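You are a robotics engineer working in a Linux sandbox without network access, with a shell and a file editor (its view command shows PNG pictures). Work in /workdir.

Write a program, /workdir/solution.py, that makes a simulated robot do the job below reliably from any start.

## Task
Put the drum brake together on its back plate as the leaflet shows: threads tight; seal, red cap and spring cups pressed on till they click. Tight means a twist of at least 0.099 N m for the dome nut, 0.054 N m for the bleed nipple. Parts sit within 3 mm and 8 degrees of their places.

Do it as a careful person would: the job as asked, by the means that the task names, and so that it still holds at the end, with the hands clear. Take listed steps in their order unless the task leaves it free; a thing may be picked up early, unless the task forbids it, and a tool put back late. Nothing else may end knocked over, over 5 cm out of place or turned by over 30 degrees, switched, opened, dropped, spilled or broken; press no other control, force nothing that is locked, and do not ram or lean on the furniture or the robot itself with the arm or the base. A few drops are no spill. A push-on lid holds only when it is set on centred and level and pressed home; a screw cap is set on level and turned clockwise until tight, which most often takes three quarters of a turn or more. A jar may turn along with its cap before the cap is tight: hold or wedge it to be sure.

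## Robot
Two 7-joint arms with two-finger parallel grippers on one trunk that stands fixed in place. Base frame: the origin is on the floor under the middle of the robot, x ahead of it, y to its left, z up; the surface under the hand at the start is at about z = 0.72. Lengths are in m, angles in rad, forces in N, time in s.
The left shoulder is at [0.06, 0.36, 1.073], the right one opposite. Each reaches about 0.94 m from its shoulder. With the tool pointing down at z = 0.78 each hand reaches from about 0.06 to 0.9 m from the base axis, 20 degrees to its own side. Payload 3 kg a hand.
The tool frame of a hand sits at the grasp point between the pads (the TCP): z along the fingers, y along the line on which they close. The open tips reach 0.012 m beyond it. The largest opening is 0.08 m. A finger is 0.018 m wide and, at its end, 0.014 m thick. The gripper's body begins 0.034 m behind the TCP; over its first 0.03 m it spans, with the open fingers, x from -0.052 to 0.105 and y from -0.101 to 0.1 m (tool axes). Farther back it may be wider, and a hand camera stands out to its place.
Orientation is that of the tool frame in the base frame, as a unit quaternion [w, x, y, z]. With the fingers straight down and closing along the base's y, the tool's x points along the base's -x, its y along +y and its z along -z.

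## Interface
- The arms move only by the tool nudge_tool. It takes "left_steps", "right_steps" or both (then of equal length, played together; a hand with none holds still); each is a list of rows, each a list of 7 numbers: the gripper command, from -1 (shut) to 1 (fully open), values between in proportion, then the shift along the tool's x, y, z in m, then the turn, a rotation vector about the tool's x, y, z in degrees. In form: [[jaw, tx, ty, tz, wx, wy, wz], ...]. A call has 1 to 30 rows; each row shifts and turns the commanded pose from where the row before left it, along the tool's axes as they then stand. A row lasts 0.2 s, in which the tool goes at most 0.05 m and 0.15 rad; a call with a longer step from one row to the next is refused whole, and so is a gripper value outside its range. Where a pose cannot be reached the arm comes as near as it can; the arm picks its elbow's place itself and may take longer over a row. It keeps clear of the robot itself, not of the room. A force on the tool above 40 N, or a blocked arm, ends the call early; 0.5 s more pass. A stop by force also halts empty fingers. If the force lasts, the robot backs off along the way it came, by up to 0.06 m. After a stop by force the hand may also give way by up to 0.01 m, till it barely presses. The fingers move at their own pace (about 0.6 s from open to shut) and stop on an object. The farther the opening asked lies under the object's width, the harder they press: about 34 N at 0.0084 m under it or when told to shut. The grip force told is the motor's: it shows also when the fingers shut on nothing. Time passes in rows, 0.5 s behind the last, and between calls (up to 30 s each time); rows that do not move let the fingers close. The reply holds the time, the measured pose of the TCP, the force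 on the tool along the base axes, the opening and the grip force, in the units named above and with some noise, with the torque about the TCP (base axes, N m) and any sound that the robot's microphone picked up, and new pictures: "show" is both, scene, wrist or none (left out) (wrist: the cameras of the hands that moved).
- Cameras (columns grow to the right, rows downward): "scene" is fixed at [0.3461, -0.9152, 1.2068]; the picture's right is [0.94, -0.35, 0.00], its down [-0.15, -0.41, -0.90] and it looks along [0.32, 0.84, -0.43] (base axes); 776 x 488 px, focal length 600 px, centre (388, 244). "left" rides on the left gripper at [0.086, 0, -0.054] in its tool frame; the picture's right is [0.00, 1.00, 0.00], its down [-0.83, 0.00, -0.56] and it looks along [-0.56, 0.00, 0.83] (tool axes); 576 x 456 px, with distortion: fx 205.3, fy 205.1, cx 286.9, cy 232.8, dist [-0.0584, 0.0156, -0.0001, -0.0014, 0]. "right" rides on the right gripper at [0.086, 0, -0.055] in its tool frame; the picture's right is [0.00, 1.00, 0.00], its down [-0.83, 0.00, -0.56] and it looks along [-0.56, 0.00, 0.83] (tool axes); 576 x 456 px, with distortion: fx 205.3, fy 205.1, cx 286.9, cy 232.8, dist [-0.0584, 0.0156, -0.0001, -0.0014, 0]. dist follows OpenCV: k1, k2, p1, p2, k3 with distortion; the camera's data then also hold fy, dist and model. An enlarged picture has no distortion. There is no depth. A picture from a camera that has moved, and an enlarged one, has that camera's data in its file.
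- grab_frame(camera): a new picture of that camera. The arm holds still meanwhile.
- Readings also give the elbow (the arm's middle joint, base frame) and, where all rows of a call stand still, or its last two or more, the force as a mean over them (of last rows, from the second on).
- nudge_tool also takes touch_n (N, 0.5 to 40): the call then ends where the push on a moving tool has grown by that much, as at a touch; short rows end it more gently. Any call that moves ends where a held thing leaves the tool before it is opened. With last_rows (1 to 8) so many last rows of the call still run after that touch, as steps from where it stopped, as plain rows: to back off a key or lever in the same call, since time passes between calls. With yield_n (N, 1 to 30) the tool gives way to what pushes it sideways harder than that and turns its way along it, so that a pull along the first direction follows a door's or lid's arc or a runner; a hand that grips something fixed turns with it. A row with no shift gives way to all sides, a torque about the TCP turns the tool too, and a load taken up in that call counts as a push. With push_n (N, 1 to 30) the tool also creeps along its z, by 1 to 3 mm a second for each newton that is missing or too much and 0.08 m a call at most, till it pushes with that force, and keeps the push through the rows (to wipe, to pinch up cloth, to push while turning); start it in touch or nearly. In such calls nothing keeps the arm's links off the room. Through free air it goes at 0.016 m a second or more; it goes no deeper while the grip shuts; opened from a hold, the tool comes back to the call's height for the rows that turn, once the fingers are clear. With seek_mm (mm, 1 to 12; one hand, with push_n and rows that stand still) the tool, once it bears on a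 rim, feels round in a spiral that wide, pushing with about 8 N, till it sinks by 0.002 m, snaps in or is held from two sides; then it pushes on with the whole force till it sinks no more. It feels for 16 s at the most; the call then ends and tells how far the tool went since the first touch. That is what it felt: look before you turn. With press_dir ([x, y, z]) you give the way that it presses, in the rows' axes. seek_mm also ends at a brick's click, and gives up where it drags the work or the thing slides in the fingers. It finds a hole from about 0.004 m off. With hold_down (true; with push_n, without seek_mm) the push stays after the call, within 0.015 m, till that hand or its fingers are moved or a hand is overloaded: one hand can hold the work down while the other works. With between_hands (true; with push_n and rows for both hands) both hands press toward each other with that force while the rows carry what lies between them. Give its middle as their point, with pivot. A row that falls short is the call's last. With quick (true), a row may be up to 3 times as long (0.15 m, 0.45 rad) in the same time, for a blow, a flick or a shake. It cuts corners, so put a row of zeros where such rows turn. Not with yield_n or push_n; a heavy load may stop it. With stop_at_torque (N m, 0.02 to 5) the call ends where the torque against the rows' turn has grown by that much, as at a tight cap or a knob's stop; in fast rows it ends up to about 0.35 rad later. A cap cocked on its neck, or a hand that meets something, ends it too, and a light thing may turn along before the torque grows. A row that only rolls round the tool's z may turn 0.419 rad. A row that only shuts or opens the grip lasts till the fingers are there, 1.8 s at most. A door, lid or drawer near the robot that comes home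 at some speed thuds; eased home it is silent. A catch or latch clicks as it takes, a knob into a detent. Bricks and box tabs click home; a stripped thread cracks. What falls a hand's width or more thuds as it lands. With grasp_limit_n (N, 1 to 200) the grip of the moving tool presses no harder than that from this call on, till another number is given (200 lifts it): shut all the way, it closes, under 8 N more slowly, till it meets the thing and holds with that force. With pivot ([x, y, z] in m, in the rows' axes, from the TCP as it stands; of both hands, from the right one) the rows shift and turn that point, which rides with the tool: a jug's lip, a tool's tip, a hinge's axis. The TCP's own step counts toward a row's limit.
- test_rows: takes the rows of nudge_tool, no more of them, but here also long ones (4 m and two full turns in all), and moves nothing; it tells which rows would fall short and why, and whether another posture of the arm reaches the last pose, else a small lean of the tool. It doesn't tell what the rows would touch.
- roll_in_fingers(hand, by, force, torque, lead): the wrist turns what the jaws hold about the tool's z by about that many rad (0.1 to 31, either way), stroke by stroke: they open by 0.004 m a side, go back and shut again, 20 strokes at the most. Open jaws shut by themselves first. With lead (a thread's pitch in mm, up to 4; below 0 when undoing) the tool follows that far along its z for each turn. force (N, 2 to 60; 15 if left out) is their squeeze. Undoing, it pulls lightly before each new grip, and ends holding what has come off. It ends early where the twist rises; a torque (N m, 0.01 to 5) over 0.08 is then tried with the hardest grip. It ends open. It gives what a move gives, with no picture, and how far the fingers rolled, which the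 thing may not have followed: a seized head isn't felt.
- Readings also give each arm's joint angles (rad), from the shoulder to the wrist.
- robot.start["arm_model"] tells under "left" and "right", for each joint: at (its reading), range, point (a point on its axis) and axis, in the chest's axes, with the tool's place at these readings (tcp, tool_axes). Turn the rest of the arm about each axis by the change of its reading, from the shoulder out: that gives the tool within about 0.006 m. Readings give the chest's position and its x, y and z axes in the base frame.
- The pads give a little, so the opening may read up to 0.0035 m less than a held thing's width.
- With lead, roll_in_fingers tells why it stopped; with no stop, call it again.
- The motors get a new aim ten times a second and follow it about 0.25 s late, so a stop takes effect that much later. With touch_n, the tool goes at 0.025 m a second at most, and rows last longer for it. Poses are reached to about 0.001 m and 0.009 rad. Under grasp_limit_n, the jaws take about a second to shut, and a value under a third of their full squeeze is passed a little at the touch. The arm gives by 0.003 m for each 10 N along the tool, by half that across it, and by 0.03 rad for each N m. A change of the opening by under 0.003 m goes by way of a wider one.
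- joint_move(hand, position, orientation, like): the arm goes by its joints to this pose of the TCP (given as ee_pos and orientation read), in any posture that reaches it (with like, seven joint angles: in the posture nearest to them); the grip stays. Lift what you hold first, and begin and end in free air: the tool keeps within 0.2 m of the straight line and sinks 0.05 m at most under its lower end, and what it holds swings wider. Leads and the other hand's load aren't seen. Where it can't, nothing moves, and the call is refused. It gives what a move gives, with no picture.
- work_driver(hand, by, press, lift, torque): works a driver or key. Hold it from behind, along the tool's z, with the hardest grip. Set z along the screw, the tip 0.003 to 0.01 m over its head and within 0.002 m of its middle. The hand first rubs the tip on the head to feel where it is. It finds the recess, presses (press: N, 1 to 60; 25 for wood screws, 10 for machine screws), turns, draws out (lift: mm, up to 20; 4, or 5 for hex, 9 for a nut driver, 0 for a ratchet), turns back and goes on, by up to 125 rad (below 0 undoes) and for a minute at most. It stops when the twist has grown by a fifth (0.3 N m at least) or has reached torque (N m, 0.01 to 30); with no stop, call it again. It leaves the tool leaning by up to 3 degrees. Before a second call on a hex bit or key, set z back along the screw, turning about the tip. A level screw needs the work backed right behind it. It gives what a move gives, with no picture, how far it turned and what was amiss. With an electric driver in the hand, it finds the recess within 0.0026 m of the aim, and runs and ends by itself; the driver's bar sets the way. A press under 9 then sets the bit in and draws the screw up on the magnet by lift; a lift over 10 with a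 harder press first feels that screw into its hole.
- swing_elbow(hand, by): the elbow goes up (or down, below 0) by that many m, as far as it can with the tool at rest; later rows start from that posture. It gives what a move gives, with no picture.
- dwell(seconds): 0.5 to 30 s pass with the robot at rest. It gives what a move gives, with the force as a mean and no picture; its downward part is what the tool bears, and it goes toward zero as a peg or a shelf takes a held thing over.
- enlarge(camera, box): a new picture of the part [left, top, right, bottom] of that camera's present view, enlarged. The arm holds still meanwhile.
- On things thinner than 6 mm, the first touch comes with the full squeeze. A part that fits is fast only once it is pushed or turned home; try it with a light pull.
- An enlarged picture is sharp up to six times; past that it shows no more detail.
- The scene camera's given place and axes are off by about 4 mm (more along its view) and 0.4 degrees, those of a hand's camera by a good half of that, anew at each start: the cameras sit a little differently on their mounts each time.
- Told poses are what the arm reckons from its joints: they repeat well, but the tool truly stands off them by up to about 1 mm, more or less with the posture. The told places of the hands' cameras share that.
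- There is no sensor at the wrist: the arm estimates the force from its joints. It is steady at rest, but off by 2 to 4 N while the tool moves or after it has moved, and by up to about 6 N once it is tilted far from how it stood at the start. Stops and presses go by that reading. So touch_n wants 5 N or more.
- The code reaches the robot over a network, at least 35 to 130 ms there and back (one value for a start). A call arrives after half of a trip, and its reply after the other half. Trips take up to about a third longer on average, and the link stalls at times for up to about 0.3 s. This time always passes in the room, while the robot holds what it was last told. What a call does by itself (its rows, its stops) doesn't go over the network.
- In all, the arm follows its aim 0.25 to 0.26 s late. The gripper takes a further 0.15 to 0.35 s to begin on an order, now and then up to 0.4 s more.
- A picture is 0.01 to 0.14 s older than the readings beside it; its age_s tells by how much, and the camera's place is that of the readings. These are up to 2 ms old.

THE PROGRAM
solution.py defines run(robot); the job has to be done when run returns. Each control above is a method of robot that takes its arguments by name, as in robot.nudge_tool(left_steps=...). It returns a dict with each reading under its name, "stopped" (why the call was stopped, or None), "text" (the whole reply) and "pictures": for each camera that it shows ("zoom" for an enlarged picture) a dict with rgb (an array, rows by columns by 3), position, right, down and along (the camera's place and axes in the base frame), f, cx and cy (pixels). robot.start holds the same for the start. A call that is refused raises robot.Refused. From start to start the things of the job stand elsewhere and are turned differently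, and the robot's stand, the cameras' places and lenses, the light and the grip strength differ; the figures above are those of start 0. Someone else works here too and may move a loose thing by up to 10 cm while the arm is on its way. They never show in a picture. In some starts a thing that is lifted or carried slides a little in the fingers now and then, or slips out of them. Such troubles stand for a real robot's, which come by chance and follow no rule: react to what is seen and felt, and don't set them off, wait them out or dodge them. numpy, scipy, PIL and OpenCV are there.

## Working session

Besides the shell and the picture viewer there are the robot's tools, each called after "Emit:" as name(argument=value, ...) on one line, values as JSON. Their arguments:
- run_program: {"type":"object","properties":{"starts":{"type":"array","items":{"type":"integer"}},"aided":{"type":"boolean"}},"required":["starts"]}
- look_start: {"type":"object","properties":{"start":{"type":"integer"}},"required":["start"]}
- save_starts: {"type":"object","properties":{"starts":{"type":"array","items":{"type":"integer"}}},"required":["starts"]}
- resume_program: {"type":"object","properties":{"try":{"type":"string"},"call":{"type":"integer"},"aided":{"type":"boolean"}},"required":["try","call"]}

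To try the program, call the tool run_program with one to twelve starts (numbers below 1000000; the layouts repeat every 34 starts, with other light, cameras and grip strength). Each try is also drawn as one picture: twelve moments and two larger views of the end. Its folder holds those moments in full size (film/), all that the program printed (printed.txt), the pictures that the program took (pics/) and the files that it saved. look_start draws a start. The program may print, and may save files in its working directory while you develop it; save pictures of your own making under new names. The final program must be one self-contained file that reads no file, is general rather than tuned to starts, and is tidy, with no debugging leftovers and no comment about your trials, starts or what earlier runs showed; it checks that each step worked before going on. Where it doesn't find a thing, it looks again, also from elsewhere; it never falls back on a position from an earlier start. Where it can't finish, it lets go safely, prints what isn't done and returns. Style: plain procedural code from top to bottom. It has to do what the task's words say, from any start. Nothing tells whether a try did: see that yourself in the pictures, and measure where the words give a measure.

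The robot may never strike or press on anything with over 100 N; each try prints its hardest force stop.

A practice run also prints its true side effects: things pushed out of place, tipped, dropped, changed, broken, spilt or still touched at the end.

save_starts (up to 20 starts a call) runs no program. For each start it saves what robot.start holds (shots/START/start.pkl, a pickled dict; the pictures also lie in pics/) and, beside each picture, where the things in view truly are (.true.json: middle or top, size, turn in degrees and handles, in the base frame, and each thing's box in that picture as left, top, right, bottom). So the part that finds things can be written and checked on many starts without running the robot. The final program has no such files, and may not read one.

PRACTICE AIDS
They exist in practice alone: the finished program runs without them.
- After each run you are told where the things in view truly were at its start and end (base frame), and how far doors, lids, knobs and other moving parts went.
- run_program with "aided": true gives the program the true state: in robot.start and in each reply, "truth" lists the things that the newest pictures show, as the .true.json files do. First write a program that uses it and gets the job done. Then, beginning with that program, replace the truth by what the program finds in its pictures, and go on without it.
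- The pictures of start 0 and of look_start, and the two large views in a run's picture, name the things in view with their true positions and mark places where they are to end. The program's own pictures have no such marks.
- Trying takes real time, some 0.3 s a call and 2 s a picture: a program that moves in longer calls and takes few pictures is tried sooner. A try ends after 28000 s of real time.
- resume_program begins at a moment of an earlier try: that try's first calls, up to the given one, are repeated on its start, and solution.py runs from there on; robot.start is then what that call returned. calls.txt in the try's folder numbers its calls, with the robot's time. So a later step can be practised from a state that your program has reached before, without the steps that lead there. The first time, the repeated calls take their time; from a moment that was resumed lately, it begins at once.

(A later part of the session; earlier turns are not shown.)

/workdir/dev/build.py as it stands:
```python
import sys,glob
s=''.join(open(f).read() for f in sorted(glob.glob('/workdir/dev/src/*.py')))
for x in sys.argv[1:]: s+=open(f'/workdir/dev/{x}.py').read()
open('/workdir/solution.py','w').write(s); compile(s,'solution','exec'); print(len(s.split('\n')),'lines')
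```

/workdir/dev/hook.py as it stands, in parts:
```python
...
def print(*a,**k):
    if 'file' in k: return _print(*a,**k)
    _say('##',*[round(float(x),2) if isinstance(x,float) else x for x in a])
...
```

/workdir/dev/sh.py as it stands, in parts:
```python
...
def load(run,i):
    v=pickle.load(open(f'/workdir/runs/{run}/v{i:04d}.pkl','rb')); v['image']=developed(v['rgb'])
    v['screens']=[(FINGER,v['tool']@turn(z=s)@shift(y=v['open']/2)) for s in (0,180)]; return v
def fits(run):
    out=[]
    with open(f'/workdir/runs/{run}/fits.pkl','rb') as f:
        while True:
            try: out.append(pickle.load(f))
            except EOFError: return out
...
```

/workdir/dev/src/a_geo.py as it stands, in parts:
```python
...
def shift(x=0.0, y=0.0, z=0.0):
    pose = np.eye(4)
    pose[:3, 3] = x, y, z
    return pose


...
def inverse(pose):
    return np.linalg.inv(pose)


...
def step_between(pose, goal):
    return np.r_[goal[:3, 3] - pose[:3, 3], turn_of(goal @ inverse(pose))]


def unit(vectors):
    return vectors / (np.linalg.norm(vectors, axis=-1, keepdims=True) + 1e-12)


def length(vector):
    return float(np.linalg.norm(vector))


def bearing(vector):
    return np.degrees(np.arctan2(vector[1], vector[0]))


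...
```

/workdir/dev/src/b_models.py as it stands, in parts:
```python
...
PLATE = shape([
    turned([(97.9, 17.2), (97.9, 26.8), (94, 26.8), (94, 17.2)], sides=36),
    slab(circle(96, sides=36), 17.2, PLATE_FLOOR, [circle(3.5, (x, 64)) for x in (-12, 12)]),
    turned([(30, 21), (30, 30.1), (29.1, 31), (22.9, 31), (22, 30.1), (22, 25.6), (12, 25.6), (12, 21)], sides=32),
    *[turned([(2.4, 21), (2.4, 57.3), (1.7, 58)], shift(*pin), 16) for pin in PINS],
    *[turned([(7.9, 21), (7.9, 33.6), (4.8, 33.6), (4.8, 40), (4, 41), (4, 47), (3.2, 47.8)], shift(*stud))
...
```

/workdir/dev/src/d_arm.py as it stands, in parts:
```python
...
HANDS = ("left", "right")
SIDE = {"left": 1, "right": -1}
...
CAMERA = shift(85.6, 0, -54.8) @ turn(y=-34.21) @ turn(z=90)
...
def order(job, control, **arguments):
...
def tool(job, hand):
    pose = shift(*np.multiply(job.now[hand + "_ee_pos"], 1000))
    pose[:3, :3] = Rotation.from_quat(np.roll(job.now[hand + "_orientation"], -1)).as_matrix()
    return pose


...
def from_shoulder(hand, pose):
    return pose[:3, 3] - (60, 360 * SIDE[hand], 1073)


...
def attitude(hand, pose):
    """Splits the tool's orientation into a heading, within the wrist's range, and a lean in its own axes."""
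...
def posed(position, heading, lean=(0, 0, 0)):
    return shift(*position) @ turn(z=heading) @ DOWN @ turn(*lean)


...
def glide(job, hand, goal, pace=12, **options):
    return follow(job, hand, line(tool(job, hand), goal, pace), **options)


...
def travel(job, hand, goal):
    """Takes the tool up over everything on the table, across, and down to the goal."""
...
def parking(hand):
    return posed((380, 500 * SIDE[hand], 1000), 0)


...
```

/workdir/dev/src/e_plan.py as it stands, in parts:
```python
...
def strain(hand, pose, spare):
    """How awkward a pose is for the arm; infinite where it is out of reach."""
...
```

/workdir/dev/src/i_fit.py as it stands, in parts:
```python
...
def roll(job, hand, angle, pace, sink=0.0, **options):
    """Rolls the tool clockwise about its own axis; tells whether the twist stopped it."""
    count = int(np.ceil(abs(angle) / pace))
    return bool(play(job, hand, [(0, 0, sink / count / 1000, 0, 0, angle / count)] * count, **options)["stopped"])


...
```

```bash
cd /workdir/runs; awk '/== steady/,0' 018_start19/log.txt | cut -c1-250 | head -80; cat ../dev/sh.py ../dev/dv.py
```

```text
## == steady spring [698. 214. 727.] call 429
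##    plan left 2.08 2.8
c430 t805 nudge left_steps=1 [591.6  47.  805.5] F [ 0.9  0.6 -0.7] w24.9 
c431 t808 nudge left_steps=15 [697.6 213.2 755. ] F [ 1.5 -0.3 -1.4] w24.9 
   fit steady spring v[432] sight met 0.66 step [ 0.27  0.22 -0.23  0.12  0.01 -2.28] at [698.27 214.22 726.69] 0.1s
c433 t809 nudge left_steps=2 [697.  214.4 752.4] F [ 0.3  0.  -0.3] w24.9 
c434 t810 nudge left_steps=2 [697.1 213.8 749.7] F [ 0.7  1.2 -1.5] w24.9 
c435 t812 nudge left_steps=6 touch_n=8 [697.  213.5 740.7] F [ 1.5  0.8 -0.9] w24.9 stopped in row 6 (left hand): the force on the tool changed by as much as was asked; the commanded pose now lies on the row's line, as far along as the tool got
## the fingers met something on their way to the steady spring
c436 t814 nudge left_steps=1 [697.  213.6 740.7] F [ 1.1  0.3 -2.1] w30.9 
c437 t816 nudge left_steps=7 [697.2 214.  780.2] F [-0.2 -0.2 -1.7] w30.9 
## == steady spring [698. 214. 727.] call 437
##    plan left 2.52 2.8
c438 t829 nudge left_steps=1 [697.2 214.  780.1] F [-0.1  0.3 -1.9] w24.9 
c439 t836 nudge left_steps=30 [697.7 214.2 840.2] F [-0.2  0.6 -0.4] w24.9 
c440 t841 nudge left_steps=22 [698.6 214.1 754.2] F [-0.3  2.5 -1. ] w24.9 
   fit steady spring v[441] sight met 0.62 step [-0.22 -0.02  0.31 -0.06  0.5   4.31] at [698.05 214.2  727.24] 0.1s
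c442 t847 nudge left_steps=1 [698.5 214.3 754.4] F [-0.7  2.4 -0.9] w24.9 
c443 t850 nudge left_steps=12 [698.7 214.8 755. ] F [-0.9  1.1 -0.9] w24.9 
   fit steady spring v[444] sight met 0.62 step [-0.16  0.03  0.27 -0.11  0.32  6.46] at [697.9  214.23 727.24] 0.1s
c445 t857 nudge left_steps=1 [698.6 214.9 755.1] F [ 0.1  2.1 -2.4] w24.9 
c446 t860 nudge left_steps=13 [699.9 215.  755.3] F [-1.  -1.1 -0.2] w24.9 
   fit steady spring v[447] sight met 0.63 step [ 0.06 -0.11  0.24 -0.21  0.4   2.27] at [697.95 214.12 727.25] 0.1s
c448 t861 nudge left_steps=2 [699.2 215.1 752.4] F [ 1.4 -1.1 -0.1] w24.9 
c449 t862 nudge left_steps=2 [699.3 215.  750. ] F [-0.7 -1.6 -0.8] w24.9 
c450 t864 nudge left_steps=6 touch_n=8 [699.2 214.4 735.5] F [-0.3  0.6 -0.4] w24.9 
c451 t865 nudge left_steps=1 [699.4 214.4 735.7] F [ 0.   1.2 -0.4] w12.0 
c452 t867 nudge left_steps=6 [699.5 214.4 758.6] F [-1.3  1.9 -2.6] w12.0 
   fit steady spring v[453] sight_held met 0.67 step [-0.41 -0.21 -0.25  1.16 -0.91 -0.4 ] at [697.9  213.51 749.89] 0.1s
c454 t871 nudge left_steps=17 [627.1 -20.3 806. ] F [-0.7  0.5 -2.6] w12.0 
   fit steady spring v[455] sight_held met 0.55 step [-0.12 -2.35 -0.9  -2.11 -2.03  0.48] at [626.89 -24.51 796.39] 0.1s
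   fit back plate v[455, 456] sight_plate met 0.67 step [ 0.32 -0.45  0.21  0.26 -0.19 -0.11] at [633.09  43.31 721.16] 0.2s
c457 t873 nudge left_steps=6 [626.9 -18.6 807.1] F [-0.9  0.9 -1.2] w12.0 
   fit steady spring v[458] sight_held met 0.52 step [-0.79 -5.05 -2.15 -3.3   1.31  0.02] at [625.53 -27.42 795.17] 0.1s
   fit back plate v[458, 459] sight_plate met 0.58 step [-0.56 -0.08  0.38 -0.38  0.5  -0.13] at [632.53  43.23 721.54] 0.2s
c460 t876 nudge left_steps=6 [627.1 -13.9 809.1] F [ 0.9  2.2 -1.2] w12.0 
   fit steady spring v[461] sight_held met 0.50 step [ 0.03 -0.74 -0.38 -0.87  1.47  2.02] at [625.89 -22.96 796.43] 0.1s
   fit back plate v[461, 462] sight_plate met 0.64 step [ 0.22  0.37 -0.66  0.24 -0.03 -0.11] at [632.75  43.61 720.88] 0.3s
c463 t877 nudge left_steps=2 [627.7 -13.7 806.9] F [-0.8  1.2 -1.4] w12.0 
c464 t878 nudge left_steps=2 [627.6 -13.7 804.8] F [ 0.2  1.  -2.8] w12.0 
c465 t879 nudge left_steps=2 [627.7 -13.6 802.3] F [ 0.5  1.1 -2.7] w12.0 
c466 t880 nudge left_steps=2 [627.2 -13.3 799.4] F [ 0.6  0.  -1.1] w12.0 
c467 t885 nudge left_steps=24 touch_n=6 [628.6 -12.  776.2] F [2.7 2.7 0.3] w12.0 
##    over -2.86 False
c468 t886 nudge left_steps=1 [627.5 -13.2 775.3] F [ 1.2  1.1 -1. ] w19.2 
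c469 t888 nudge left_steps=5 [627.4 -13.2 800.3] F [ 0.9  0.5 -2.8] w19.2 
   fit steady spring v[470] sight met 0.69 step [ 1.61  9.21  3.2  -0.21 -0.26  3.09] at [628.91 -11.4  766.42] 0.1s
##    seated [ 2.7 10.8  0.3  0.   0.   2.9]
## == steady spring [ 584. -105.  736.] call 470
##    plan right 1.63 2.75
c471 t910 nudge right_steps=1 [ 379.6 -499.6  999.7] F [-0.8  2.4 -0.1] w24.9 
c472 t915 nudge left_steps=23 [380.2 501.4 999.4] F [ 0.8 -1.3  0. ] w19.2 
c473 t920 nudge right_steps=21 [ 582.7 -105.9  763.8] F [-2.   1.   0.8] w24.9 
   fit steady spring v[474] sight met 0.55 step [ 0.49 -0.6  -0.3  -0.15 -0.33 -3.87] at [ 584.49 -105.6   735.62] 0.1s
c475 t921 nudge right_steps=2 [ 582.3 -106.7  761.5] F [-2.4  0.5  1.8] w24.9 
c476 t922 nudge right_steps=2 [ 583.7 -105.6  758.5] F [-0.4  0.9  0.5] w24.9 
c477 t924 nudge right_steps=6 touch_n=8 [ 583.8 -105.9  745.2] F [-1.   0.7  1.2] w24.9 
c478 t925 nudge right_steps=1 [ 583.8 -105.9  745.2] F [-1.2  1.   1. ] w12.3 
c479 t927 nudge right_steps=6 [ 583.3 -105.9  766.6] F [-0.7  1.  -0.9] w12.3 
   fit steady spring v[480] sight_held met 0.76 step [-0.78 -0.61  1.03  0.38 -1.99 -1.86] at [ 583.15 -106.13  758.04] 0.1s
## the steady spring cannot be set down as it is held
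## the steady spring cannot be set down as it is held
c481 t929 nudge right_steps=7 [ 583.6 -105.4  806.1] F [-1.4  1.6  0.2] w12.3 
c482 t932 nudge right_steps=12 [613.1  43.5 891.6] F [-0.7  0.8 -1.3] w12.3 
c484 t937 nudge right_steps=22 [ 377.4 -498.6 1000. ] F [-0.2  0.7 -1.7] w12.3 
"""sh.py run ids... : overlay the logged fits on views"""
from dv import *
g=load_src('abcd'); KIND={k.name:k for k in [g['BACK_PLATE']]+g['STEPS']}
def load(run,i):
    v=pickle.load(open(f'/workdir/runs/{run}/v{i:04d}.pkl','rb')); v['image']=developed(v['rgb'])
    v['screens']=[(FINGER,v['tool']@turn(z=s)@shift(y=v['open']/2)) for s in (0,180)]; return v
def fits(run):
    out=[]
    with open(f'/workdir/runs/{run}/fits.pkl','rb') as f:
        while True:
            try: out.append(pickle.load(f))
            except EOFError: return out
if __name__=='__main__':
    run=sys.argv[1]; F=fits(run); ims=[]
    for a in sys.argv[2:]:
        i=int(a.rstrip('r')); v=load(run,i)
        im=overlay(v,[] if a[-1]=='r' else [(KIND[f['name']].body,f['pose']) for f in F if i in f['ids']],gamma=.75)
        cv2.putText(im,a,(5,20),0,.6,(255,255,0),2); ims.append(im)
    sheet(ims,cols=min(3,len(ims)) if len(ims)!=4 else 2)
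import pickle,sys,glob,json,os,time
import numpy as np, cv2
from PIL import Image
def load_src(names=None):
    g={}
    for f in sorted(glob.glob('/workdir/dev/src/*.py')):
        if names is None or os.path.basename(f)[0] in names: exec(compile(open(f).read(),f,'exec'),g)
    return g
globals().update({k:v for k,v in load_src('abc').items() if not k.startswith('__')})
a=np.radians(34.21)
MOUNT=np.eye(4); MOUNT[:3,:3]=np.array([[0,1,0],[-np.cos(a),0,-np.sin(a)],[-np.sin(a),0,np.cos(a)]]).T; MOUNT[:3,3]=85.6,0,-54.8
def ldview(f,mount=MOUNT,local=False):
    z=pickle.load(open(f,'rb'))
    Rc=np.array([z['right'],z['down'],z['along']]).T; u,s,vt=np.linalg.svd(Rc); Rc=u@vt
    T=np.eye(4)
    if z.get('hand','scene')=='scene':
        P=np.eye(4);P[:3,:3]=Rc;P[:3,3]=np.array(z['position'])*1e3
    else:
        if not local: T[:3,:3]=Rc@MOUNT[:3,:3].T; T[:3,3]=z['tool'][0]*1e3
        P=T@mount
    return dict(rgb=z['rgb'],image=developed(z['rgb']),pose=P,f=z['f'],centre=np.array([z['cx'],z['cy']])-0.5,tool=T,screens=[],hand=z.get('hand'),told=np.array(z['position'])*1e3,file=f)
def overlay(view,items,sc=1,screens=(),gamma=1):
    im=view['rgb']
    if gamma!=1: im=(255*(im/255.)**gamma).astype(np.uint8)
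    im=cv2.resize(im,None,fx=sc,fy=sc,interpolation=cv2.INTER_CUBIC)
    for body,pose in items:
        seen,c=edges_in_view(body,pose,view,[*screens,*view['screens']],most=3000)
        if len(seen)==0: continue
        px,n,_=edge_pixels(body,pose,view,seen)
        o,s=edge_peaks(view,px,n,3); m=(s*np.exp(-.5*(o/1.0)**2)).max(1)
        for p,mm in zip(px,m):
            cv2.circle(im,tuple(np.round(((p+.5)*sc-.5)*16).astype(int)),16,(0,255,0) if mm>.35 else (255,0,255),-1,cv2.LINE_AA,4)
    return im
def sheet(ims,out='/workdir/dev/m.png',cols=3,scale=1):
    h=max(i.shape[0] for i in ims);w=max(i.shape[1] for i in ims)
    M=np.zeros((h*((len(ims)+cols-1)//cols),w*cols,3),np.uint8)
    for k,i in enumerate(ims): M[h*(k//cols):h*(k//cols)+i.shape[0],w*(k%cols):w*(k%cols)+i.shape[1]]=i
    if scale!=1: M=cv2.resize(M,None,fx=scale,fy=scale,interpolation=cv2.INTER_AREA)
    Image.fromarray(M).save(out)
def ray(view,uv):
    d=np.r_[(np.array(uv,float)-view['centre'])/view['f'],1]; return view['pose'][:3,3],unit(view['pose'][:3,:3]@d)
def tri(obs):
    A=np.zeros((3,3));b=np.zeros(3)
    for o,d in obs:
        M=np.eye(3)-np.outer(d,d);A+=M;b+=M@o
    p=np.linalg.solve(A,b); return p,[round(length(np.cross(p-o,d)),2) for o,d in obs]
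def onz(view,uv,z):
    o,d=ray(view,uv); return o+d*(z-o[2])/d[2]
np.set_printoptions(precision=2,suppress=True,linewidth=170)
from scipy.spatial import cKDTree
def calib(builder,dims,free,sets,widths=(1,.6,.4,.25,.15,.1,.1),sig=1.0,viewgive=None,verbose=True):
    """sets: list of dict(pose,views,give,[arg]); joint fit of dims, poses and (optionally) per-view camera offsets"""
    dims=dict(dims); d0=dict(dims); K=len(free)
    for s in sets: s.setdefault('belief',s['pose'].copy())
    for width in widths:
        cache={}
        def get(arg):
            if arg not in cache:
                mk=lambda d: builder(d,arg) if arg is not None else builder(d)
                b=mk(dims); key=lambda b:np.c_[b['points'],b['along']*3,b['one'],b['other']]
                D=[]
                for k in free:
                    b2=mk({**dims,k:dims[k]+0.01}); dist,i=cKDTree(key(b2)).query(key(b))
                    dd=(b2['points'][i]-b['points']); dd-=b['along']*np.sum(dd*b['along'],1)[:,None]
                    dd[np.linalg.norm(dd,axis=1)>0.04]=0
                    D.append(dd/0.01)
                cache[arg]=b,np.array(D).reshape(K,len(b['points']),3)
            return cache[arg]
        rows=[]; n=K+6*len(sets)
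        for si,s in enumerate(sets):
            for v in s['views']:
                b,D=get(v.get('arg'))
                seen,c=edges_in_view(b,s['pose'],v,v['screens'],most=900)
                if len(seen)<6: continue
                px,nr,ef=edge_pixels(b,s['pose'],v,seen); scale=v['f']/project(v,s['pose'][:3,3])[1]
                o,st=edge_peaks(v,px,nr,int(min(2.5*width*scale+3,50)))
                Jd=np.einsum('knj,nj->nk',D[:,seen]@s['pose'][:3,:3].T,ef[:,:3])
                idx=np.r_[np.arange(K),K+6*si+np.arange(6)]; J=np.c_[Jd,ef]
                if viewgive is not None: idx=np.r_[idx,n+np.arange(3)]; J=np.c_[J,-ef[:,:3]]; v.setdefault('off',np.zeros(3)); n+=3
                rows.append((idx,J,o,st,scale,v,np.where(c,1,.5)))
        step=np.zeros(n)
        for it in range(3):
            A=np.zeros((n,n));g=np.zeros(n)
            for k,name in enumerate(free): A[k,k]=1/sig**2; g[k]=(d0[name]-dims[name])/sig**2
            for si,s in enumerate(sets):
                i=K+6*si+np.arange(6); A[i,i]=1/np.square(s['give']); g[i]=step_between(s['pose'],s['belief'])/np.square(s['give'])
            for idx,J,o,st,scale,v,worth in rows:
                blur=max(width*scale,.8); votes=st*np.exp(-.5*((o-(J@step[idx])[:,None])/blur)**2); tot=votes.sum(1)+1e-9
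                w=worth*tot/(tot+.15)/(.7*blur)**2*min(1,200/len(tot))
                A[np.ix_(idx,idx)]+=J.T@(J*w[:,None]); g[idx]+=J.T@(w*np.sum(votes*o,1)/tot); v['met']=votes.max(1)@worth/worth.sum()
                if viewgive is not None: i=idx[-3:]; A[i,i]+=1/viewgive**2; g[i]-=v['off']/viewgive**2
            step=np.linalg.solve(A,g)
        for k,name in enumerate(free): dims[name]+=step[k]
        for si,s in enumerate(sets): s['pose']=nudged(s['pose'],step[K+6*si:K+6*si+6])
        if viewgive is not None:
            for idx,J,o,st,scale,v,worth in rows: v['off']+=step[idx[-3:]]; v['pose']=shift(*step[idx[-3:]])@v['pose']
    sd=np.sqrt(np.diag(np.linalg.inv(A)))
    if verbose:
        print(' '.join(f'{k}={dims[k]:.2f}({sd[i]:.2f})' for i,k in enumerate(free)))
        print('met',np.array([r[5]['met'] for r in rows]))
    return dims
STARTS=[0,3,6,11,14,17,18,19]
import re
MOUNTS=pickle.load(open('/workdir/dev/mounts.pkl','rb'))
def cv(f):
    f=f if f.startswith('/') else '/workdir/runs/'+f
    s=int(re.search(r'_start(\d+)',f).group(1)); h=pickle.load(open(f,'rb')).get('hand','scene')
    return ldview(f,MOUNTS.get((s,h),MOUNT))
```

```bash
cd /workdir/dev; python3 sh.py 018_start19 432 453 455 458 461 470
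```

```text
(no output)
```

View /workdir/dev/m.png

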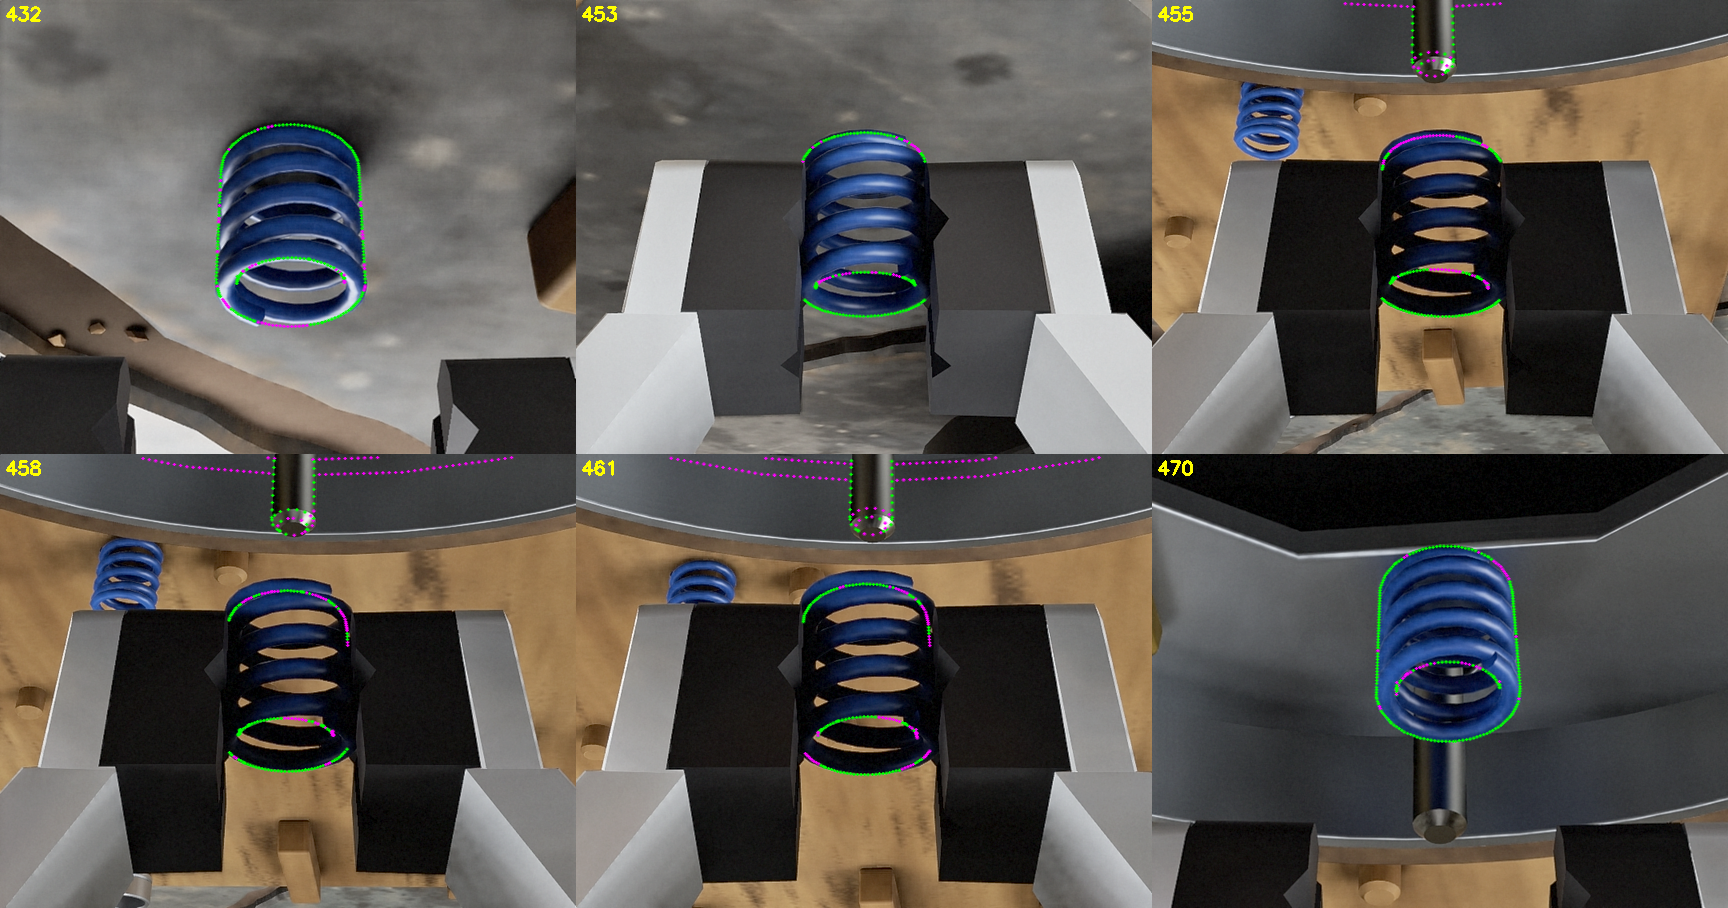

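```bash
cd /workdir/dev; cat > t14.py <<'E'
from sh import *
import collections
R=collections.defaultdict(list)
for d in sorted(glob.glob('/workdir/runs/01[78]_start*')):
    run=os.path.basename(d); last=None
    for f in fits(run):
        if f['by']=='sight': last=None
        if f['by']!='sight_held': continue
        v=pickle.load(open(f'{d}/v{f["ids"][0]:04d}.pkl','rb')); T=inverse(v['tool'])
        s=step_between(T@f['before'],T@f['pose'])
        R[f['name'],last is None].append((run,f['ids'][0],f['met'],s)); last=f
for k,L in sorted(R.items()):
    S=np.array([l[3] for l in L]); M=np.array([l[2] for l in L])
    print(k,len(L),'met',M.min().round(2),np.median(M).round(2),'med',np.median(S,0),'mad',1.5*np.median(abs(S-np.median(S,0)),0))
    for run,i,m,s in L:
        if (length(s[:3])>(2.2 if k[1] else 1.3) or length(s[3:5])>4 or m<.45) and not (k[0]=='steady spring' and run[-1] in '04'): print('      ',run,i,round(m,2),s)
E
python3 t14.py
```

```text
Traceback (most recent call last):
  File "/workdir/dev/t14.py", line 6, in <module>
    for f in fits(run):
             ~~~~^^^^^
  File "/workdir/dev/sh.py", line 9, in fits
    with open(f'/workdir/runs/{run}/fits.pkl','rb') as f:
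         ~~~~^^^^^^^^^^^^^^^^^^^^^^^^^^^^^^^^^^^^^^
FileNotFoundError: [Errno 2] No such file or directory: '/workdir/runs/018_start18/fits.pkl'
```

```bash
cd /workdir/dev; sed -i "s|^def fits(run):|def fits(run):\n    if not os.path.exists(f'/workdir/runs/{run}/fits.pkl'): return []|" sh.py; python3 t14.py
```

```text
('adjuster strut', False) 6 met 0.6 0.67 med [-0.12  0.01  0.04 -0.22  0.3   0.08] mad [0.06 0.03 0.1  0.25 0.22 0.1 ]
('adjuster strut', True) 7 met 0.67 0.73 med [ 0.37  0.04 -0.1  -0.06  0.33  0.05] mad [0.45 0.06 0.16 0.09 0.23 0.33]
('anchor link', False) 10 met 0.59 0.68 med [-0.04  0.01  0.09  0.09 -0.08 -0.04] mad [0.38 0.09 0.41 0.33 0.3  0.14]
       017_start0 247 0.64 [ 0.56  0.04  2.45  0.93 -0.29 -0.14]
       018_start2 348 0.77 [ 0.71  0.02  1.53  0.22 -0.28  0.05]
('anchor link', True) 8 met 0.65 0.74 med [-0.46 -0.03  0.44 -0.75 -0.16  0.11] mad [0.34 0.12 0.34 0.69 0.36 0.24]
('bleed nipple', False) 10 met 0.58 0.64 med [-0.11 -0.01  0.1   0.07  0.19 -0.02] mad [0.22 0.01 0.13 0.08 0.16 0.18]
('bleed nipple', True) 10 met 0.61 0.68 med [-0.39 -0.03  0.15 -0.02 -0.57  0.  ] mad [0.32 0.01 0.24 0.05 0.06 0.12]
('brake shoe', False) 20 met 0.55 0.7 med [0.12 0.07 0.04 0.02 0.2  0.08] mad [0.2  0.07 0.18 0.15 0.19 0.34]
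       017_start0 198 0.81 [ 0.99  0.01  1.67 -0.42 -2.32 -0.76]
       018_start4 236 0.61 [-0.79  0.22  5.47  0.39  1.14 -1.48]
       018_start7 269 0.61 [-1.48  0.29  4.98 -0.84  2.2   1.39]
       018_start7 272 0.77 [ 0.11 -0.39  1.55  0.27  1.68  0.47]
('brake shoe', True) 18 met 0.59 0.73 med [-0.01  0.48  0.11 -0.01 -0.01 -0.05] mad [0.45 0.15 0.19 0.18 0.11 0.64]
('dome nut', False) 19 met 0.54 0.62 med [ 0.05 -0.   -0.02 -0.04  0.02  0.1 ] mad [0.12 0.02 0.1  0.23 0.38 0.22]
('dome nut', True) 20 met 0.53 0.63 med [-0.02 -0.04 -0.15  0.02 -0.01 -0.04] mad [0.57 0.03 0.44 0.12 0.18 0.36]
('dust cap', False) 13 met 0.65 0.74 med [-0.03  0.01  0.01  0.06 -0.02 -0.4 ] mad [0.21 0.02 0.13 0.38 0.2  0.3 ]
('dust cap', True) 13 met 0.73 0.77 med [-0.81 -0.07  0.07 -0.35  0.13 -0.28] mad [0.24 0.05 0.52 0.17 0.28 0.27]
('hub seal', False) 14 met 0.59 0.67 med [ 0.08  0.03 -0.06 -0.12  0.05 -0.42] mad [0.04 0.02 0.08 0.06 0.06 0.22]
('hub seal', True) 16 met 0.58 0.68 med [-0.25  0.38 -0.02  0.38 -0.17 -0.61] mad [0.61 0.19 0.25 0.37 0.32 0.34]
('steady spring', False) 44 met 0.5 0.67 med [-0.07  0.    0.06 -0.05 -0.11 -0.1 ] mad [0.32 0.04 0.27 0.59 0.59 1.37]
       018_start19 455 0.55 [-2.13  0.1   1.35 -2.28 -1.89 -0.07]
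       018_start19 458 0.52 [-4.71 -0.25  2.92  0.99 -3.41 -0.07]
('steady spring', True) 46 met 0.42 0.68 med [-0.81  0.11  0.53 -0.03  0.15 -0.06] mad [0.9  0.16 0.77 0.56 1.86 2.51]
('wheel cylinder', False) 13 met 0.49 0.62 med [ 0.12 -0.   -0.03  0.03  0.09  0.05] mad [0.13 0.06 0.06 0.19 0.11 0.06]
       017_start14 96 0.55 [ 0.18 -0.22 -0.57  4.47  0.13  0.05]
('wheel cylinder', True) 12 met 0.54 0.67 med [ 0.08 -0.03  0.01 -0.01  0.04  0.03] mad [0.31 0.03 0.23 0.1  0.09 0.11]
```

```bash
cd /workdir/dev; cat > exp.py <<'E'

def _q(job,h): return np.degrees(job.now[h+'_joint angles']).round()
def _like(h,P):
    b=np.radians(bearing(from_shoulder(h,P))); hd=np.radians(attitude(h,P)[0])
    return [float(v) for v in (-SIDE[h]*b,.3,0,2.0,0,1.0,SIDE[h]*(hd-b))]
def _jm(job,h,P):
    try:
        t=job.now['time']
        r=order(job,'joint_move',hand=h,position=[float(v) for v in P[:3,3]/1000],orientation=[float(v) for v in np.roll(Rotation.from_matrix(P[:3,:3]).as_quat(),1)],like=_like(h,P))
        print('JM',P[:3,3].round(),_q(job,h),job.now['time']-t,step_between(tool(job,h),P),r['text'][-150:].replace('\n','|')); return True
    except Exception as e: print('JM refused',P[:3,3].round(),str(e)[:80])
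def run(robot):
    job = SimpleNamespace(robot=robot, now=dict(robot.start), jaw=dict(left=1, right=1), held=None, busy=None,
                          camera=dict(left=CAMERA, right=CAMERA), things=[], failures=[])
    rng=np.random.default_rng(int(robot.start['left_ee_pos'][0]*1e4))
    for hand in HANDS:
        job.busy=None; travel(job,hand,parking(hand)); print('park',hand,_q(job,hand))
    job.things=[SimpleNamespace(kind=None,body=PLATE,pose=shift(600,0,745),seat=None)]
    for h in HANDS:
        for i in range(14):
            while True:
                p=(rng.uniform(370,800),SIDE[h]*rng.uniform(100,480),835) if i%2==0 else (rng.uniform(550,700),rng.uniform(-60,60),835)
                P=posed(p,rng.uniform(0,360))
                if strain(h,P,20)<3: break
            if i%5==4: P=parking(h)
            try: travel(job,h,P)
            except Exception as e: print('fail',str(e)[:60])
            q=_q(job,h); print(h,P[:3,3].round(),'b',round(bearing(from_shoulder(h,P))),'tw',round(attitude(h,P)[2]),q)
            if abs(q[0])>100:
                here=tool(job,h); hd=attitude(h,here)[0]
                up=shift(z=950-here[2,3])@here
                glide(job,h,up,30)
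                if not _jm(job,h,up):
                    d=unit(from_shoulder(h,up)*[1,1,0]); mid=posed(np.r_[60,360*SIDE[h],950]+d*500,hd)
                    glide(job,h,mid,30); print('mid',_q(job,h)); _jm(job,h,mid)
E
python3 build.py hook exp
```

```text
1328 lines
```

Emit:
run_program(starts=[3,6,7,2], aided=true)

```text
start 3: the program ran to its end; ended at 181 s after 43 calls; force stops 0; side effects: none; picture: runs/019_start3/film.png
truly, at the start (base frame, m): brake back plate middle [0.808, -0.043, 0.75], turned 179.0 degrees; brake shoe middle [0.655, 0.368, 0.744], turned 90.0 degrees; steady spring middle [0.715, -0.325, 0.736], turned 12.0 degrees; brake shoe middle [0.568, 0.25, 0.738], turned -80.0 degrees; steady spring middle [0.614, -0.072, 0.727], turned -43.0 degrees; adjuster strut middle [0.648, 0.457, 0.731], turned -169.0 degrees; anchor link middle [0.638, -0.378, 0.741], turned -91.0 degrees; wheel cylinder middle [0.807, -0.408, 0.742], turned -164.0 degrees; dome nut middle [0.609, 0.062, 0.728], turned -153.0 degrees; spring cup middle [0.579, -0.325, 0.739], turned -91.0 degrees; dome nut middle [0.403, -0.344, 0.728], turned -81.0 degrees; spring cup middle [0.578, -0.387, 0.739], turned -91.0 degrees; bleed nipple middle [0.576, -0.138, 0.731], turned -32.0 degrees; dust cap middle [0.669, -0.121, 0.727], turned 53.0 degrees; hub seal middle [0.722, -0.198, 0.735], turned -50.0 degrees; spring board middle [0.64, -0.295, 0.729], turned -91.0 degrees
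truly, at the end (base frame, m): brake back plate middle [0.808, -0.043, 0.75], turned 179.0 degrees; brake shoe middle [0.655, 0.368, 0.744], turned 90.0 degrees; steady spring middle [0.715, -0.325, 0.736], turned 12.0 degrees; brake shoe middle [0.568, 0.25, 0.738], turned -80.0 degrees; steady spring middle [0.614, -0.072, 0.727], turned -43.0 degrees; adjuster strut middle [0.648, 0.457, 0.731], turned -169.0 degrees; anchor link middle [0.638, -0.378, 0.741], turned -91.0 degrees; wheel cylinder middle [0.807, -0.408, 0.742], turned -164.0 degrees; dome nut middle [0.609, 0.062, 0.728], turned -153.0 degrees; spring cup middle [0.579, -0.325, 0.739], turned -91.0 degrees; dome nut middle [0.403, -0.344, 0.728], turned -81.0 degrees; spring cup middle [0.578, -0.387, 0.739], turned -91.0 degrees; bleed nipple middle [0.576, -0.138, 0.731], turned -32.0 degrees; dust cap middle [0.669, -0.121, 0.727], turned 53.0 degrees; hub seal middle [0.722, -0.198, 0.735], turned -50.0 degrees; shoe board middle [0.655, 0.28, 0.731], turned -90.0 degrees

start 6: the program ran to its end; ended at 199 s after 42 calls; force stops 0; side effects: none; picture: runs/019_start6/film.png
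truly, at the start (base frame, m): brake back plate middle [0.773, -0.04, 0.75], turned 91.0 degrees; brake shoe middle [0.592, 0.407, 0.744], turned 106.0 degrees; steady spring middle [0.744, -0.334, 0.736], turned 179.0 degrees; brake shoe middle [0.617, 0.319, 0.744], turned -74.0 degrees; steady spring middle [0.411, -0.44, 0.727], turned -38.0 degrees; adjuster strut middle [0.563, 0.209, 0.74], turned -118.0 degrees; anchor link middle [0.655, -0.383, 0.741], turned -90.0 degrees; wheel cylinder middle [0.696, -0.255, 0.751], turned 78.0 degrees; dome nut middle [0.595, -0.055, 0.728], turned -15.0 degrees; spring cup middle [0.595, -0.331, 0.739], turned -90.0 degrees; dome nut middle [0.658, -0.501, 0.728], turned -97.0 degrees; spring cup middle [0.595, -0.393, 0.739], turned -90.0 degrees; bleed nipple middle [0.543, -0.189, 0.731], turned -146.0 degrees; dust cap middle [0.526, -0.269, 0.727], turned 142.0 degrees; hub seal middle [0.495, -0.381, 0.726], turned -69.0 degrees; shoe board middle [0.616, 0.323, 0.731], turned -74.0 degrees
truly, at the end (base frame, m): brake back plate middle [0.773, -0.04, 0.75], turned 91.0 degrees; brake shoe middle [0.592, 0.407, 0.744], turned 106.0 degrees; steady spring middle [0.744, -0.334, 0.736], turned 179.0 degrees; brake shoe middle [0.617, 0.319, 0.744], turned -74.0 degrees; steady spring middle [0.411, -0.44, 0.727], turned -38.0 degrees; adjuster strut middle [0.563, 0.209, 0.74], turned -118.0 degrees; anchor link middle [0.655, -0.383, 0.741], turned -90.0 degrees; wheel cylinder middle [0.696, -0.255, 0.751], turned 78.0 degrees; dome nut middle [0.595, -0.055, 0.728], turned -15.0 degrees; spring cup middle [0.595, -0.331, 0.739], turned -90.0 degrees; dome nut middle [0.658, -0.501, 0.728], turned -97.0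 degrees; spring cup middle [0.595, -0.393, 0.739], turned -90.0 degrees; bleed nipple middle [0.543, -0.189, 0.731], turned -146.0 degrees; dust cap middle [0.526, -0.269, 0.727], turned 142.0 degrees; hub seal middle [0.495, -0.381, 0.726], turned -69.0 degrees; spring board middle [0.655, -0.3, 0.729], turned -90.0 degrees

start 7: the program ran to its end; ended at 166 s after 43 calls; force stops 0; side effects: none; picture: runs/019_start7/film.png
truly, at the start (base frame, m): brake back plate middle [0.668, 0.0, 0.75], turned -93.0 degrees; brake shoe middle [0.593, 0.36, 0.744], turned 91.0 degrees; steady spring middle [0.368, -0.31, 0.727], turned -50.0 degrees; brake shoe middle [0.593, 0.268, 0.744], turned -90.0 degrees; steady spring middle [0.694, -0.293, 0.736], turned -157.0 degrees; adjuster strut middle [0.513, 0.134, 0.739], turned -168.0 degrees; anchor link middle [0.605, -0.383, 0.741], turned -90.0 degrees; wheel cylinder middle [0.62, -0.154, 0.742], turned 6.0 degrees; dome nut middle [0.741, -0.459, 0.728], turned 161.0 degrees; spring cup middle [0.545, -0.331, 0.739], turned -90.0 degrees; dome nut middle [0.432, -0.134, 0.728], turned -83.0 degrees; spring cup middle [0.545, -0.393, 0.739], turned -90.0 degrees; bleed nipple middle [0.764, -0.293, 0.731], turned -122.0 degrees; dust cap middle [0.401, -0.398, 0.727], turned -54.0 degrees; hub seal middle [0.472, -0.249, 0.726], turned -9.0 degrees; spring board middle [0.605, -0.3, 0.729], turned -90.0 degrees
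truly, at the end (base frame, m): brake back plate middle [0.668, 0.0, 0.75], turned -93.0 degrees; brake shoe middle [0.593, 0.36, 0.744], turned 91.0 degrees; steady spring middle [0.368, -0.31, 0.727], turned -50.0 degrees; brake shoe middle [0.593, 0.268, 0.744], turned -90.0 degrees; steady spring middle [0.694, -0.293, 0.736], turned -157.0 degrees; adjuster strut middle [0.513, 0.134, 0.739], turned -168.0 degrees; anchor link middle [0.605, -0.383, 0.741], turned -90.0 degrees; wheel cylinder middle [0.62, -0.154, 0.742], turned 6.0 degrees; dome nut middle [0.741, -0.459, 0.728], turned 161.0 degrees; spring cup middle [0.545, -0.331, 0.739], turned -90.0 degrees; dome nut middle [0.432, -0.134, 0.728], turned -83.0 degrees; spring cup middle [0.545, -0.393, 0.739], turned -90.0 degrees; bleed nipple middle [0.764, -0.293, 0.731], turned -122.0 degrees; dust cap middle [0.401, -0.398, 0.727], turned -54.0 degrees; hub seal middle [0.472, -0.249, 0.726], turned -9.0 degrees; shoe board middle [0.593, 0.272, 0.731], turned -90.0 degrees

start 2: the program ran to its end; ended at 194 s after 45 calls; force stops 0; side effects: none; picture: runs/019_start2/film.png
truly, at the start (base frame, m): brake back plate middle [0.824, -0.027, 0.75], turned 78.0 degrees; brake shoe middle [0.632, 0.342, 0.744], turned 87.0 degrees; steady spring middle [0.77, -0.219, 0.727], turned -42.0 degrees; brake shoe middle [0.627, 0.25, 0.744], turned -93.0 degrees; steady spring middle [0.524, -0.082, 0.727], turned 111.0 degrees; adjuster strut middle [0.589, 0.132, 0.738], turned -107.0 degrees; anchor link middle [0.655, -0.383, 0.741], turned -90.0 degrees; wheel cylinder middle [0.531, -0.457, 0.742], turned -58.0 degrees; dome nut middle [0.592, -0.084, 0.728],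 turned 32.0 degrees; spring cup middle [0.595, -0.331, 0.739], turned -90.0 degrees; dome nut middle [0.645, -0.117, 0.728], turned -60.0 degrees; spring cup middle [0.595, -0.393, 0.739], turned -90.0 degrees; bleed nipple middle [0.669, -0.329, 0.74], turned -155.0 degrees; dust cap middle [0.524, -0.386, 0.727], turned -63.0 degrees; hub seal middle [0.531, -0.152, 0.726], turned 57.0 degrees; shoe board middle [0.627, 0.254, 0.731], turned -93.0 degrees
truly, at the end (base frame, m): brake back plate middle [0.824, -0.027, 0.75], turned 78.0 degrees; brake shoe middle [0.632, 0.342, 0.744], turned 87.0 degrees; steady spring middle [0.77, -0.219, 0.727], turned -42.0 degrees; brake shoe middle [0.627, 0.25, 0.744], turned -93.0 degrees; steady spring middle [0.524, -0.082, 0.727], turned 111.0 degrees; adjuster strut middle [0.589, 0.132, 0.738], turned -107.0 degrees; anchor link middle [0.655, -0.383, 0.741], turned -90.0 degrees; wheel cylinder middle [0.531, -0.457, 0.742], turned -58.0 degrees; dome nut middle [0.592, -0.084, 0.728], turned 32.0 degrees; spring cup middle [0.595, -0.331, 0.739], turned -90.0 degrees; dome nut middle [0.645, -0.117, 0.728], turned -60.0 degrees; spring cup middle [0.595, -0.393, 0.739], turned -90.0 degrees; bleed nipple middle [0.669, -0.329, 0.74], turned -155.0 degrees; dust cap middle [0.524, -0.386, 0.727], turned -63.0 degrees; hub seal middle [0.531, -0.152, 0.726], turned 57.0 degrees; shoe board middle [0.627, 0.254, 0.731], turned -93.0 degrees
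```

```bash
cd /workdir/runs; for s in 3 6 2; do echo == $s; grep '^##' 019_start$s/log.txt | cut -c4-170 | tr -s ' ' | tr -d '.'; done; grep -c 'out of reach' 019*/log.txt; grep -h 'JM\|fail' 019_start7/log.txt | cut -c1-200
```

```text
== 3
park left [ -3 -32 -21 159 -14 52 -13]
park right [-13 -31 -12 160 -8 51 -18]
left [559 380 835] b 2 tw 40 [ 11 17 -12 138 8 26 -11]
left [627 40 835] b -29 tw 38 [ 29 36 0 104 0 40 -8]
left [475 217 835] b -19 tw 16 [ 19 10 0 149 -1 21 -28]
left [598 -16 835] b -35 tw 72 [ 38 36 -4 103 4 41 24]
left [ 380 500 1000] b 24 tw 21 [ 4 -34 -29 159 -20 54 -8]
left [557 -12 835] b -37 tw 135 [ 38 32 -1 111 1 37 89]
left [637 305 835] b -5 tw -115 [ -28 32 33 119 -29 37 -141]
left [608 45 835] b -30 tw 106 [ 30 33 0 109 0 38 61]
left [581 102 835] b -26 tw 63 [ 19 27 7 120 -6 33 22]
left [ 380 500 1000] b 24 tw 21 [-10 -31 -14 159 -10 52 -16]
left [459 169 835] b -26 tw 88 [ 12 11 12 148 -6 22 48]
left [649 54 835] b -27 tw -43 [ -1 43 32 100 -29 46 -71]
left [483 453 835] b 12 tw 14 [-26 10 13 150 -6 20 -27]
left [626 18 835] b -31 tw -96 [ -3 46 39 99 -37 49 -119]
right [ 739 -306 835] b 5 tw 10 [ 3 40 2 96 -1 44 -54]
right [657 -18 835] b 30 tw 122 [ 5 46 30 93 -29 49 -151]
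right [ 374 -345 835] b 3 tw 25 [-10 -5 14 171 6 14 -75]
right [578 16 835] b 36 tw 57 [ 13 37 25 106 -22 41 -88]
right [ 380 -500 1000] b -24 tw -21 [-28 -30 4 160 3 51 -26]
right [690 -60 835] b 25 tw 93 [ 6 46 23 89 -23 49 -126]
right [ 560 -156 835] b 22 tw 75 [ -2 24 23 129 -18 30 -108]
right [574 28 835] b 37 tw -36 [ 31 35 7 106 -6 40 -5]
right [ 628 -157 835] b 20 tw -9 [ 13 30 7 116 -6 35 -32]
right [ 380 -500 1000] b -24 tw -21 [-13 -30 -11 159 -7 51 -18]
right [ 780 -119 835] b 19 tw -15 [ 14 55 7 68 -7 57 -27]
right [616 -49 835] b 29 tw -90 [ 32 34 -3 108 3 38 43]
right [ 484 -333 835] b 4 tw -23 [ 6 8 -2 152 1 20 -23]
right [556 48 835] b 39 tw 100 [ 15 39 27 105 -25 43 -129]
== 6
park left [ -6 -31 -18 159 -12 51 -14]
park right [-10 -31 -14 160 -9 51 -17]
left [460 458 835] b 14 tw 127 [ -9 7 -4 154 1 20 81]
left [650 -12 835] b -32 tw -131 [ -2 54 43 88 -42 55 -154]
left [440 426 835] b 10 tw -5 [-33 4 22 159 -6 17 -46]
left [596 19 835] b -32 tw 15 [ 6 37 28 107 -25 42 -14]
left [ 380 500 1000] b 24 tw 21 [-33 -30 9 159 6 51 -29]
left [599 -7 835] b -34 tw -126 [ 8 41 29 103 -27 44 -155]
left [766 131 835] b -18 tw -27 [ 13 51 7 76 -6 53 -69]
left [642 10 835] b -31 tw 41 [32 40 -2 96 1 44 -4]
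left [627 303 835] b -6 tw 110 [ 30 28 -23 122 20 33 51]
left [ 380 500 1000] b 24 tw 21 [ 12 -37 -36 159 -26 55 -3]
left [587 206 835] b -16 tw 40 [ 40 25 -22 127 18 32 -18]
left [601 -54 835] b -37 tw -61 [ 33 41 5 96 -5 44 -104]
left [449 167 835] b -26 tw -85 [ 20 9 6 150 -3 21 -128]
left [550 36 835] b -33 tw 105 [ 54 29 -21 118 18 36 48]
right [ 576 -178 835] b 19 tw 10 [ 17 22 3 128 -2 30 -54]
right [641 24 835] b 33 tw 72 [ 18 44 18 91 -17 47 -107]
right [ 597 -287 835] b 8 tw 104 [ -11 23 18 129 -14 30 -139]
right [650 -52 835] b 28 tw 101 [ 9 40 21 100 -20 43 -135]
right [ 380 -500 1000] b -24 tw -21 [-24 -30 1 160 0 51 -23]
right [624 45 835] b 36 tw 84 [ 17 45 23 91 -22 48 -117]
right [ 772 -247 835] b 9 tw -34 [ 13 47 -5 83 5 50 -14]
right [660 -36 835] b 28 tw -33 [ 29 41 -1 95 1 44 -12]
right [ 554 -104 835] b 27 tw 67 [ 7 25 19 125 -16 32 -102]
right [ 380 -500 1000] b -24 tw -21 [-26 -31 2 160 1 51 -24]
right [ 402 -255 835] b 17 tw 109 [ 25 0 -8 164 1 16 -155]
right [661 51 835] b 34 tw 0 [ 44 49 -13 81 12 51 -51]
right [ 382 -377 835] b -3 tw -7 [ 31 -5 -38 170 -12 14 -30]
right [627 -21 835] b 31 tw -37 [ 48 39 -19 100 18 43 -19]
== 2
park left [ 0 -33 -25 159 -17 52 -11]
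park right [-11 -31 -13 160 -8 51 -17]
left [491 375 835] b 2 tw -90 [ 34 11 -32 150 17 22 -147]
left [564 52 835] b -31 tw -134 [ 41 28 -9 118 8 34 -184]
left [555 231 835] b -15 tw 58 [ 68 29 -50 133 41 35 -16]
left [653 31 835] b -29 tw -46 [ 49 43 -23 96 22 46 -104]
left [ 380 500 1000] b 24 tw 21 [ 19 -40 -44 158 -32 58 1]
left [577 -14 835] b -36 tw 45 [ 55 36 -20 107 18 41 -11]
left [488 339 835] b -3 tw -39 [ 28 9 -24 151 11 20 -92]
left [687 19 835] b -29 tw 52 [ 48 49 -24 85 23 51 -5]
left [687 456 835] b 9 tw -81 [ 3 34 -13 108 12 39 -134]
left [ 380 500 1000] b 24 tw 21 [ -2 -33 -23 159 -15 52 -12]
left [662 197 835] b -15 tw -96 [ 23 32 -8 111 7 38 -146]
left [618 38 835] b -30 tw -75 [ 37 35 -7 105 6 40 -124]
left [425 120 835] b -33 tw 128 [ 86 16 -48 148 29 24 62]
left [695 -17 835] b -31 tw -6 [ 42 52 -15 77 15 53 -58]
right [ 485 -199 835] b 21 tw 22 [ 20 12 0 146 -1 23 -67]
right [639 56 835] b 36 tw 25 [ 31 45 5 87 -5 48 -67]
right [ 566 -245 835] b 13 tw -129 [ 45 22 -31 133 24 30 67]
right [592 -5 835] b 34 tw -29 [ 38 35 -4 106 3 40 -18]
right [ 380 -500 1000] b -24 tw -21 [ 4 -34 -29 159 -20 52 -8]
right [697 33 835] b 32 tw -26 [ 35 53 -5 74 5 54 -21]
right [ 561 -459 835] b -11 tw 66 [ -6 18 -5 135 4 27 -114]
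right [655 -26 835] b 29 tw -32 [ 35 41 -7 94 6 45 -17]
right [ 420 -295 835] b 10 tw 63 [ 10 2 1 162 1 16 -108]
right [ 380 -500 1000] b -24 tw -21 [-21 -30 -3 160 -2 50 -22]
right [ 538 -350 835] b 1 tw 56 [ -1 14 2 142 -1 24 -101]
right [555 -22 835] b 34 tw 117 [ 11 32 24 116 -21 37 -149]
right [ 614 -228 835] b 13 tw 74 [ 4 26 9 123 -7 32 -115]
right [551 -28 835] b 34 tw 99 [ 13 30 21 117 -18 36 -132]
019_start2/log.txt:0
019_start3/log.txt:0
019_start6/log.txt:0
019_start7/log.txt:0
```

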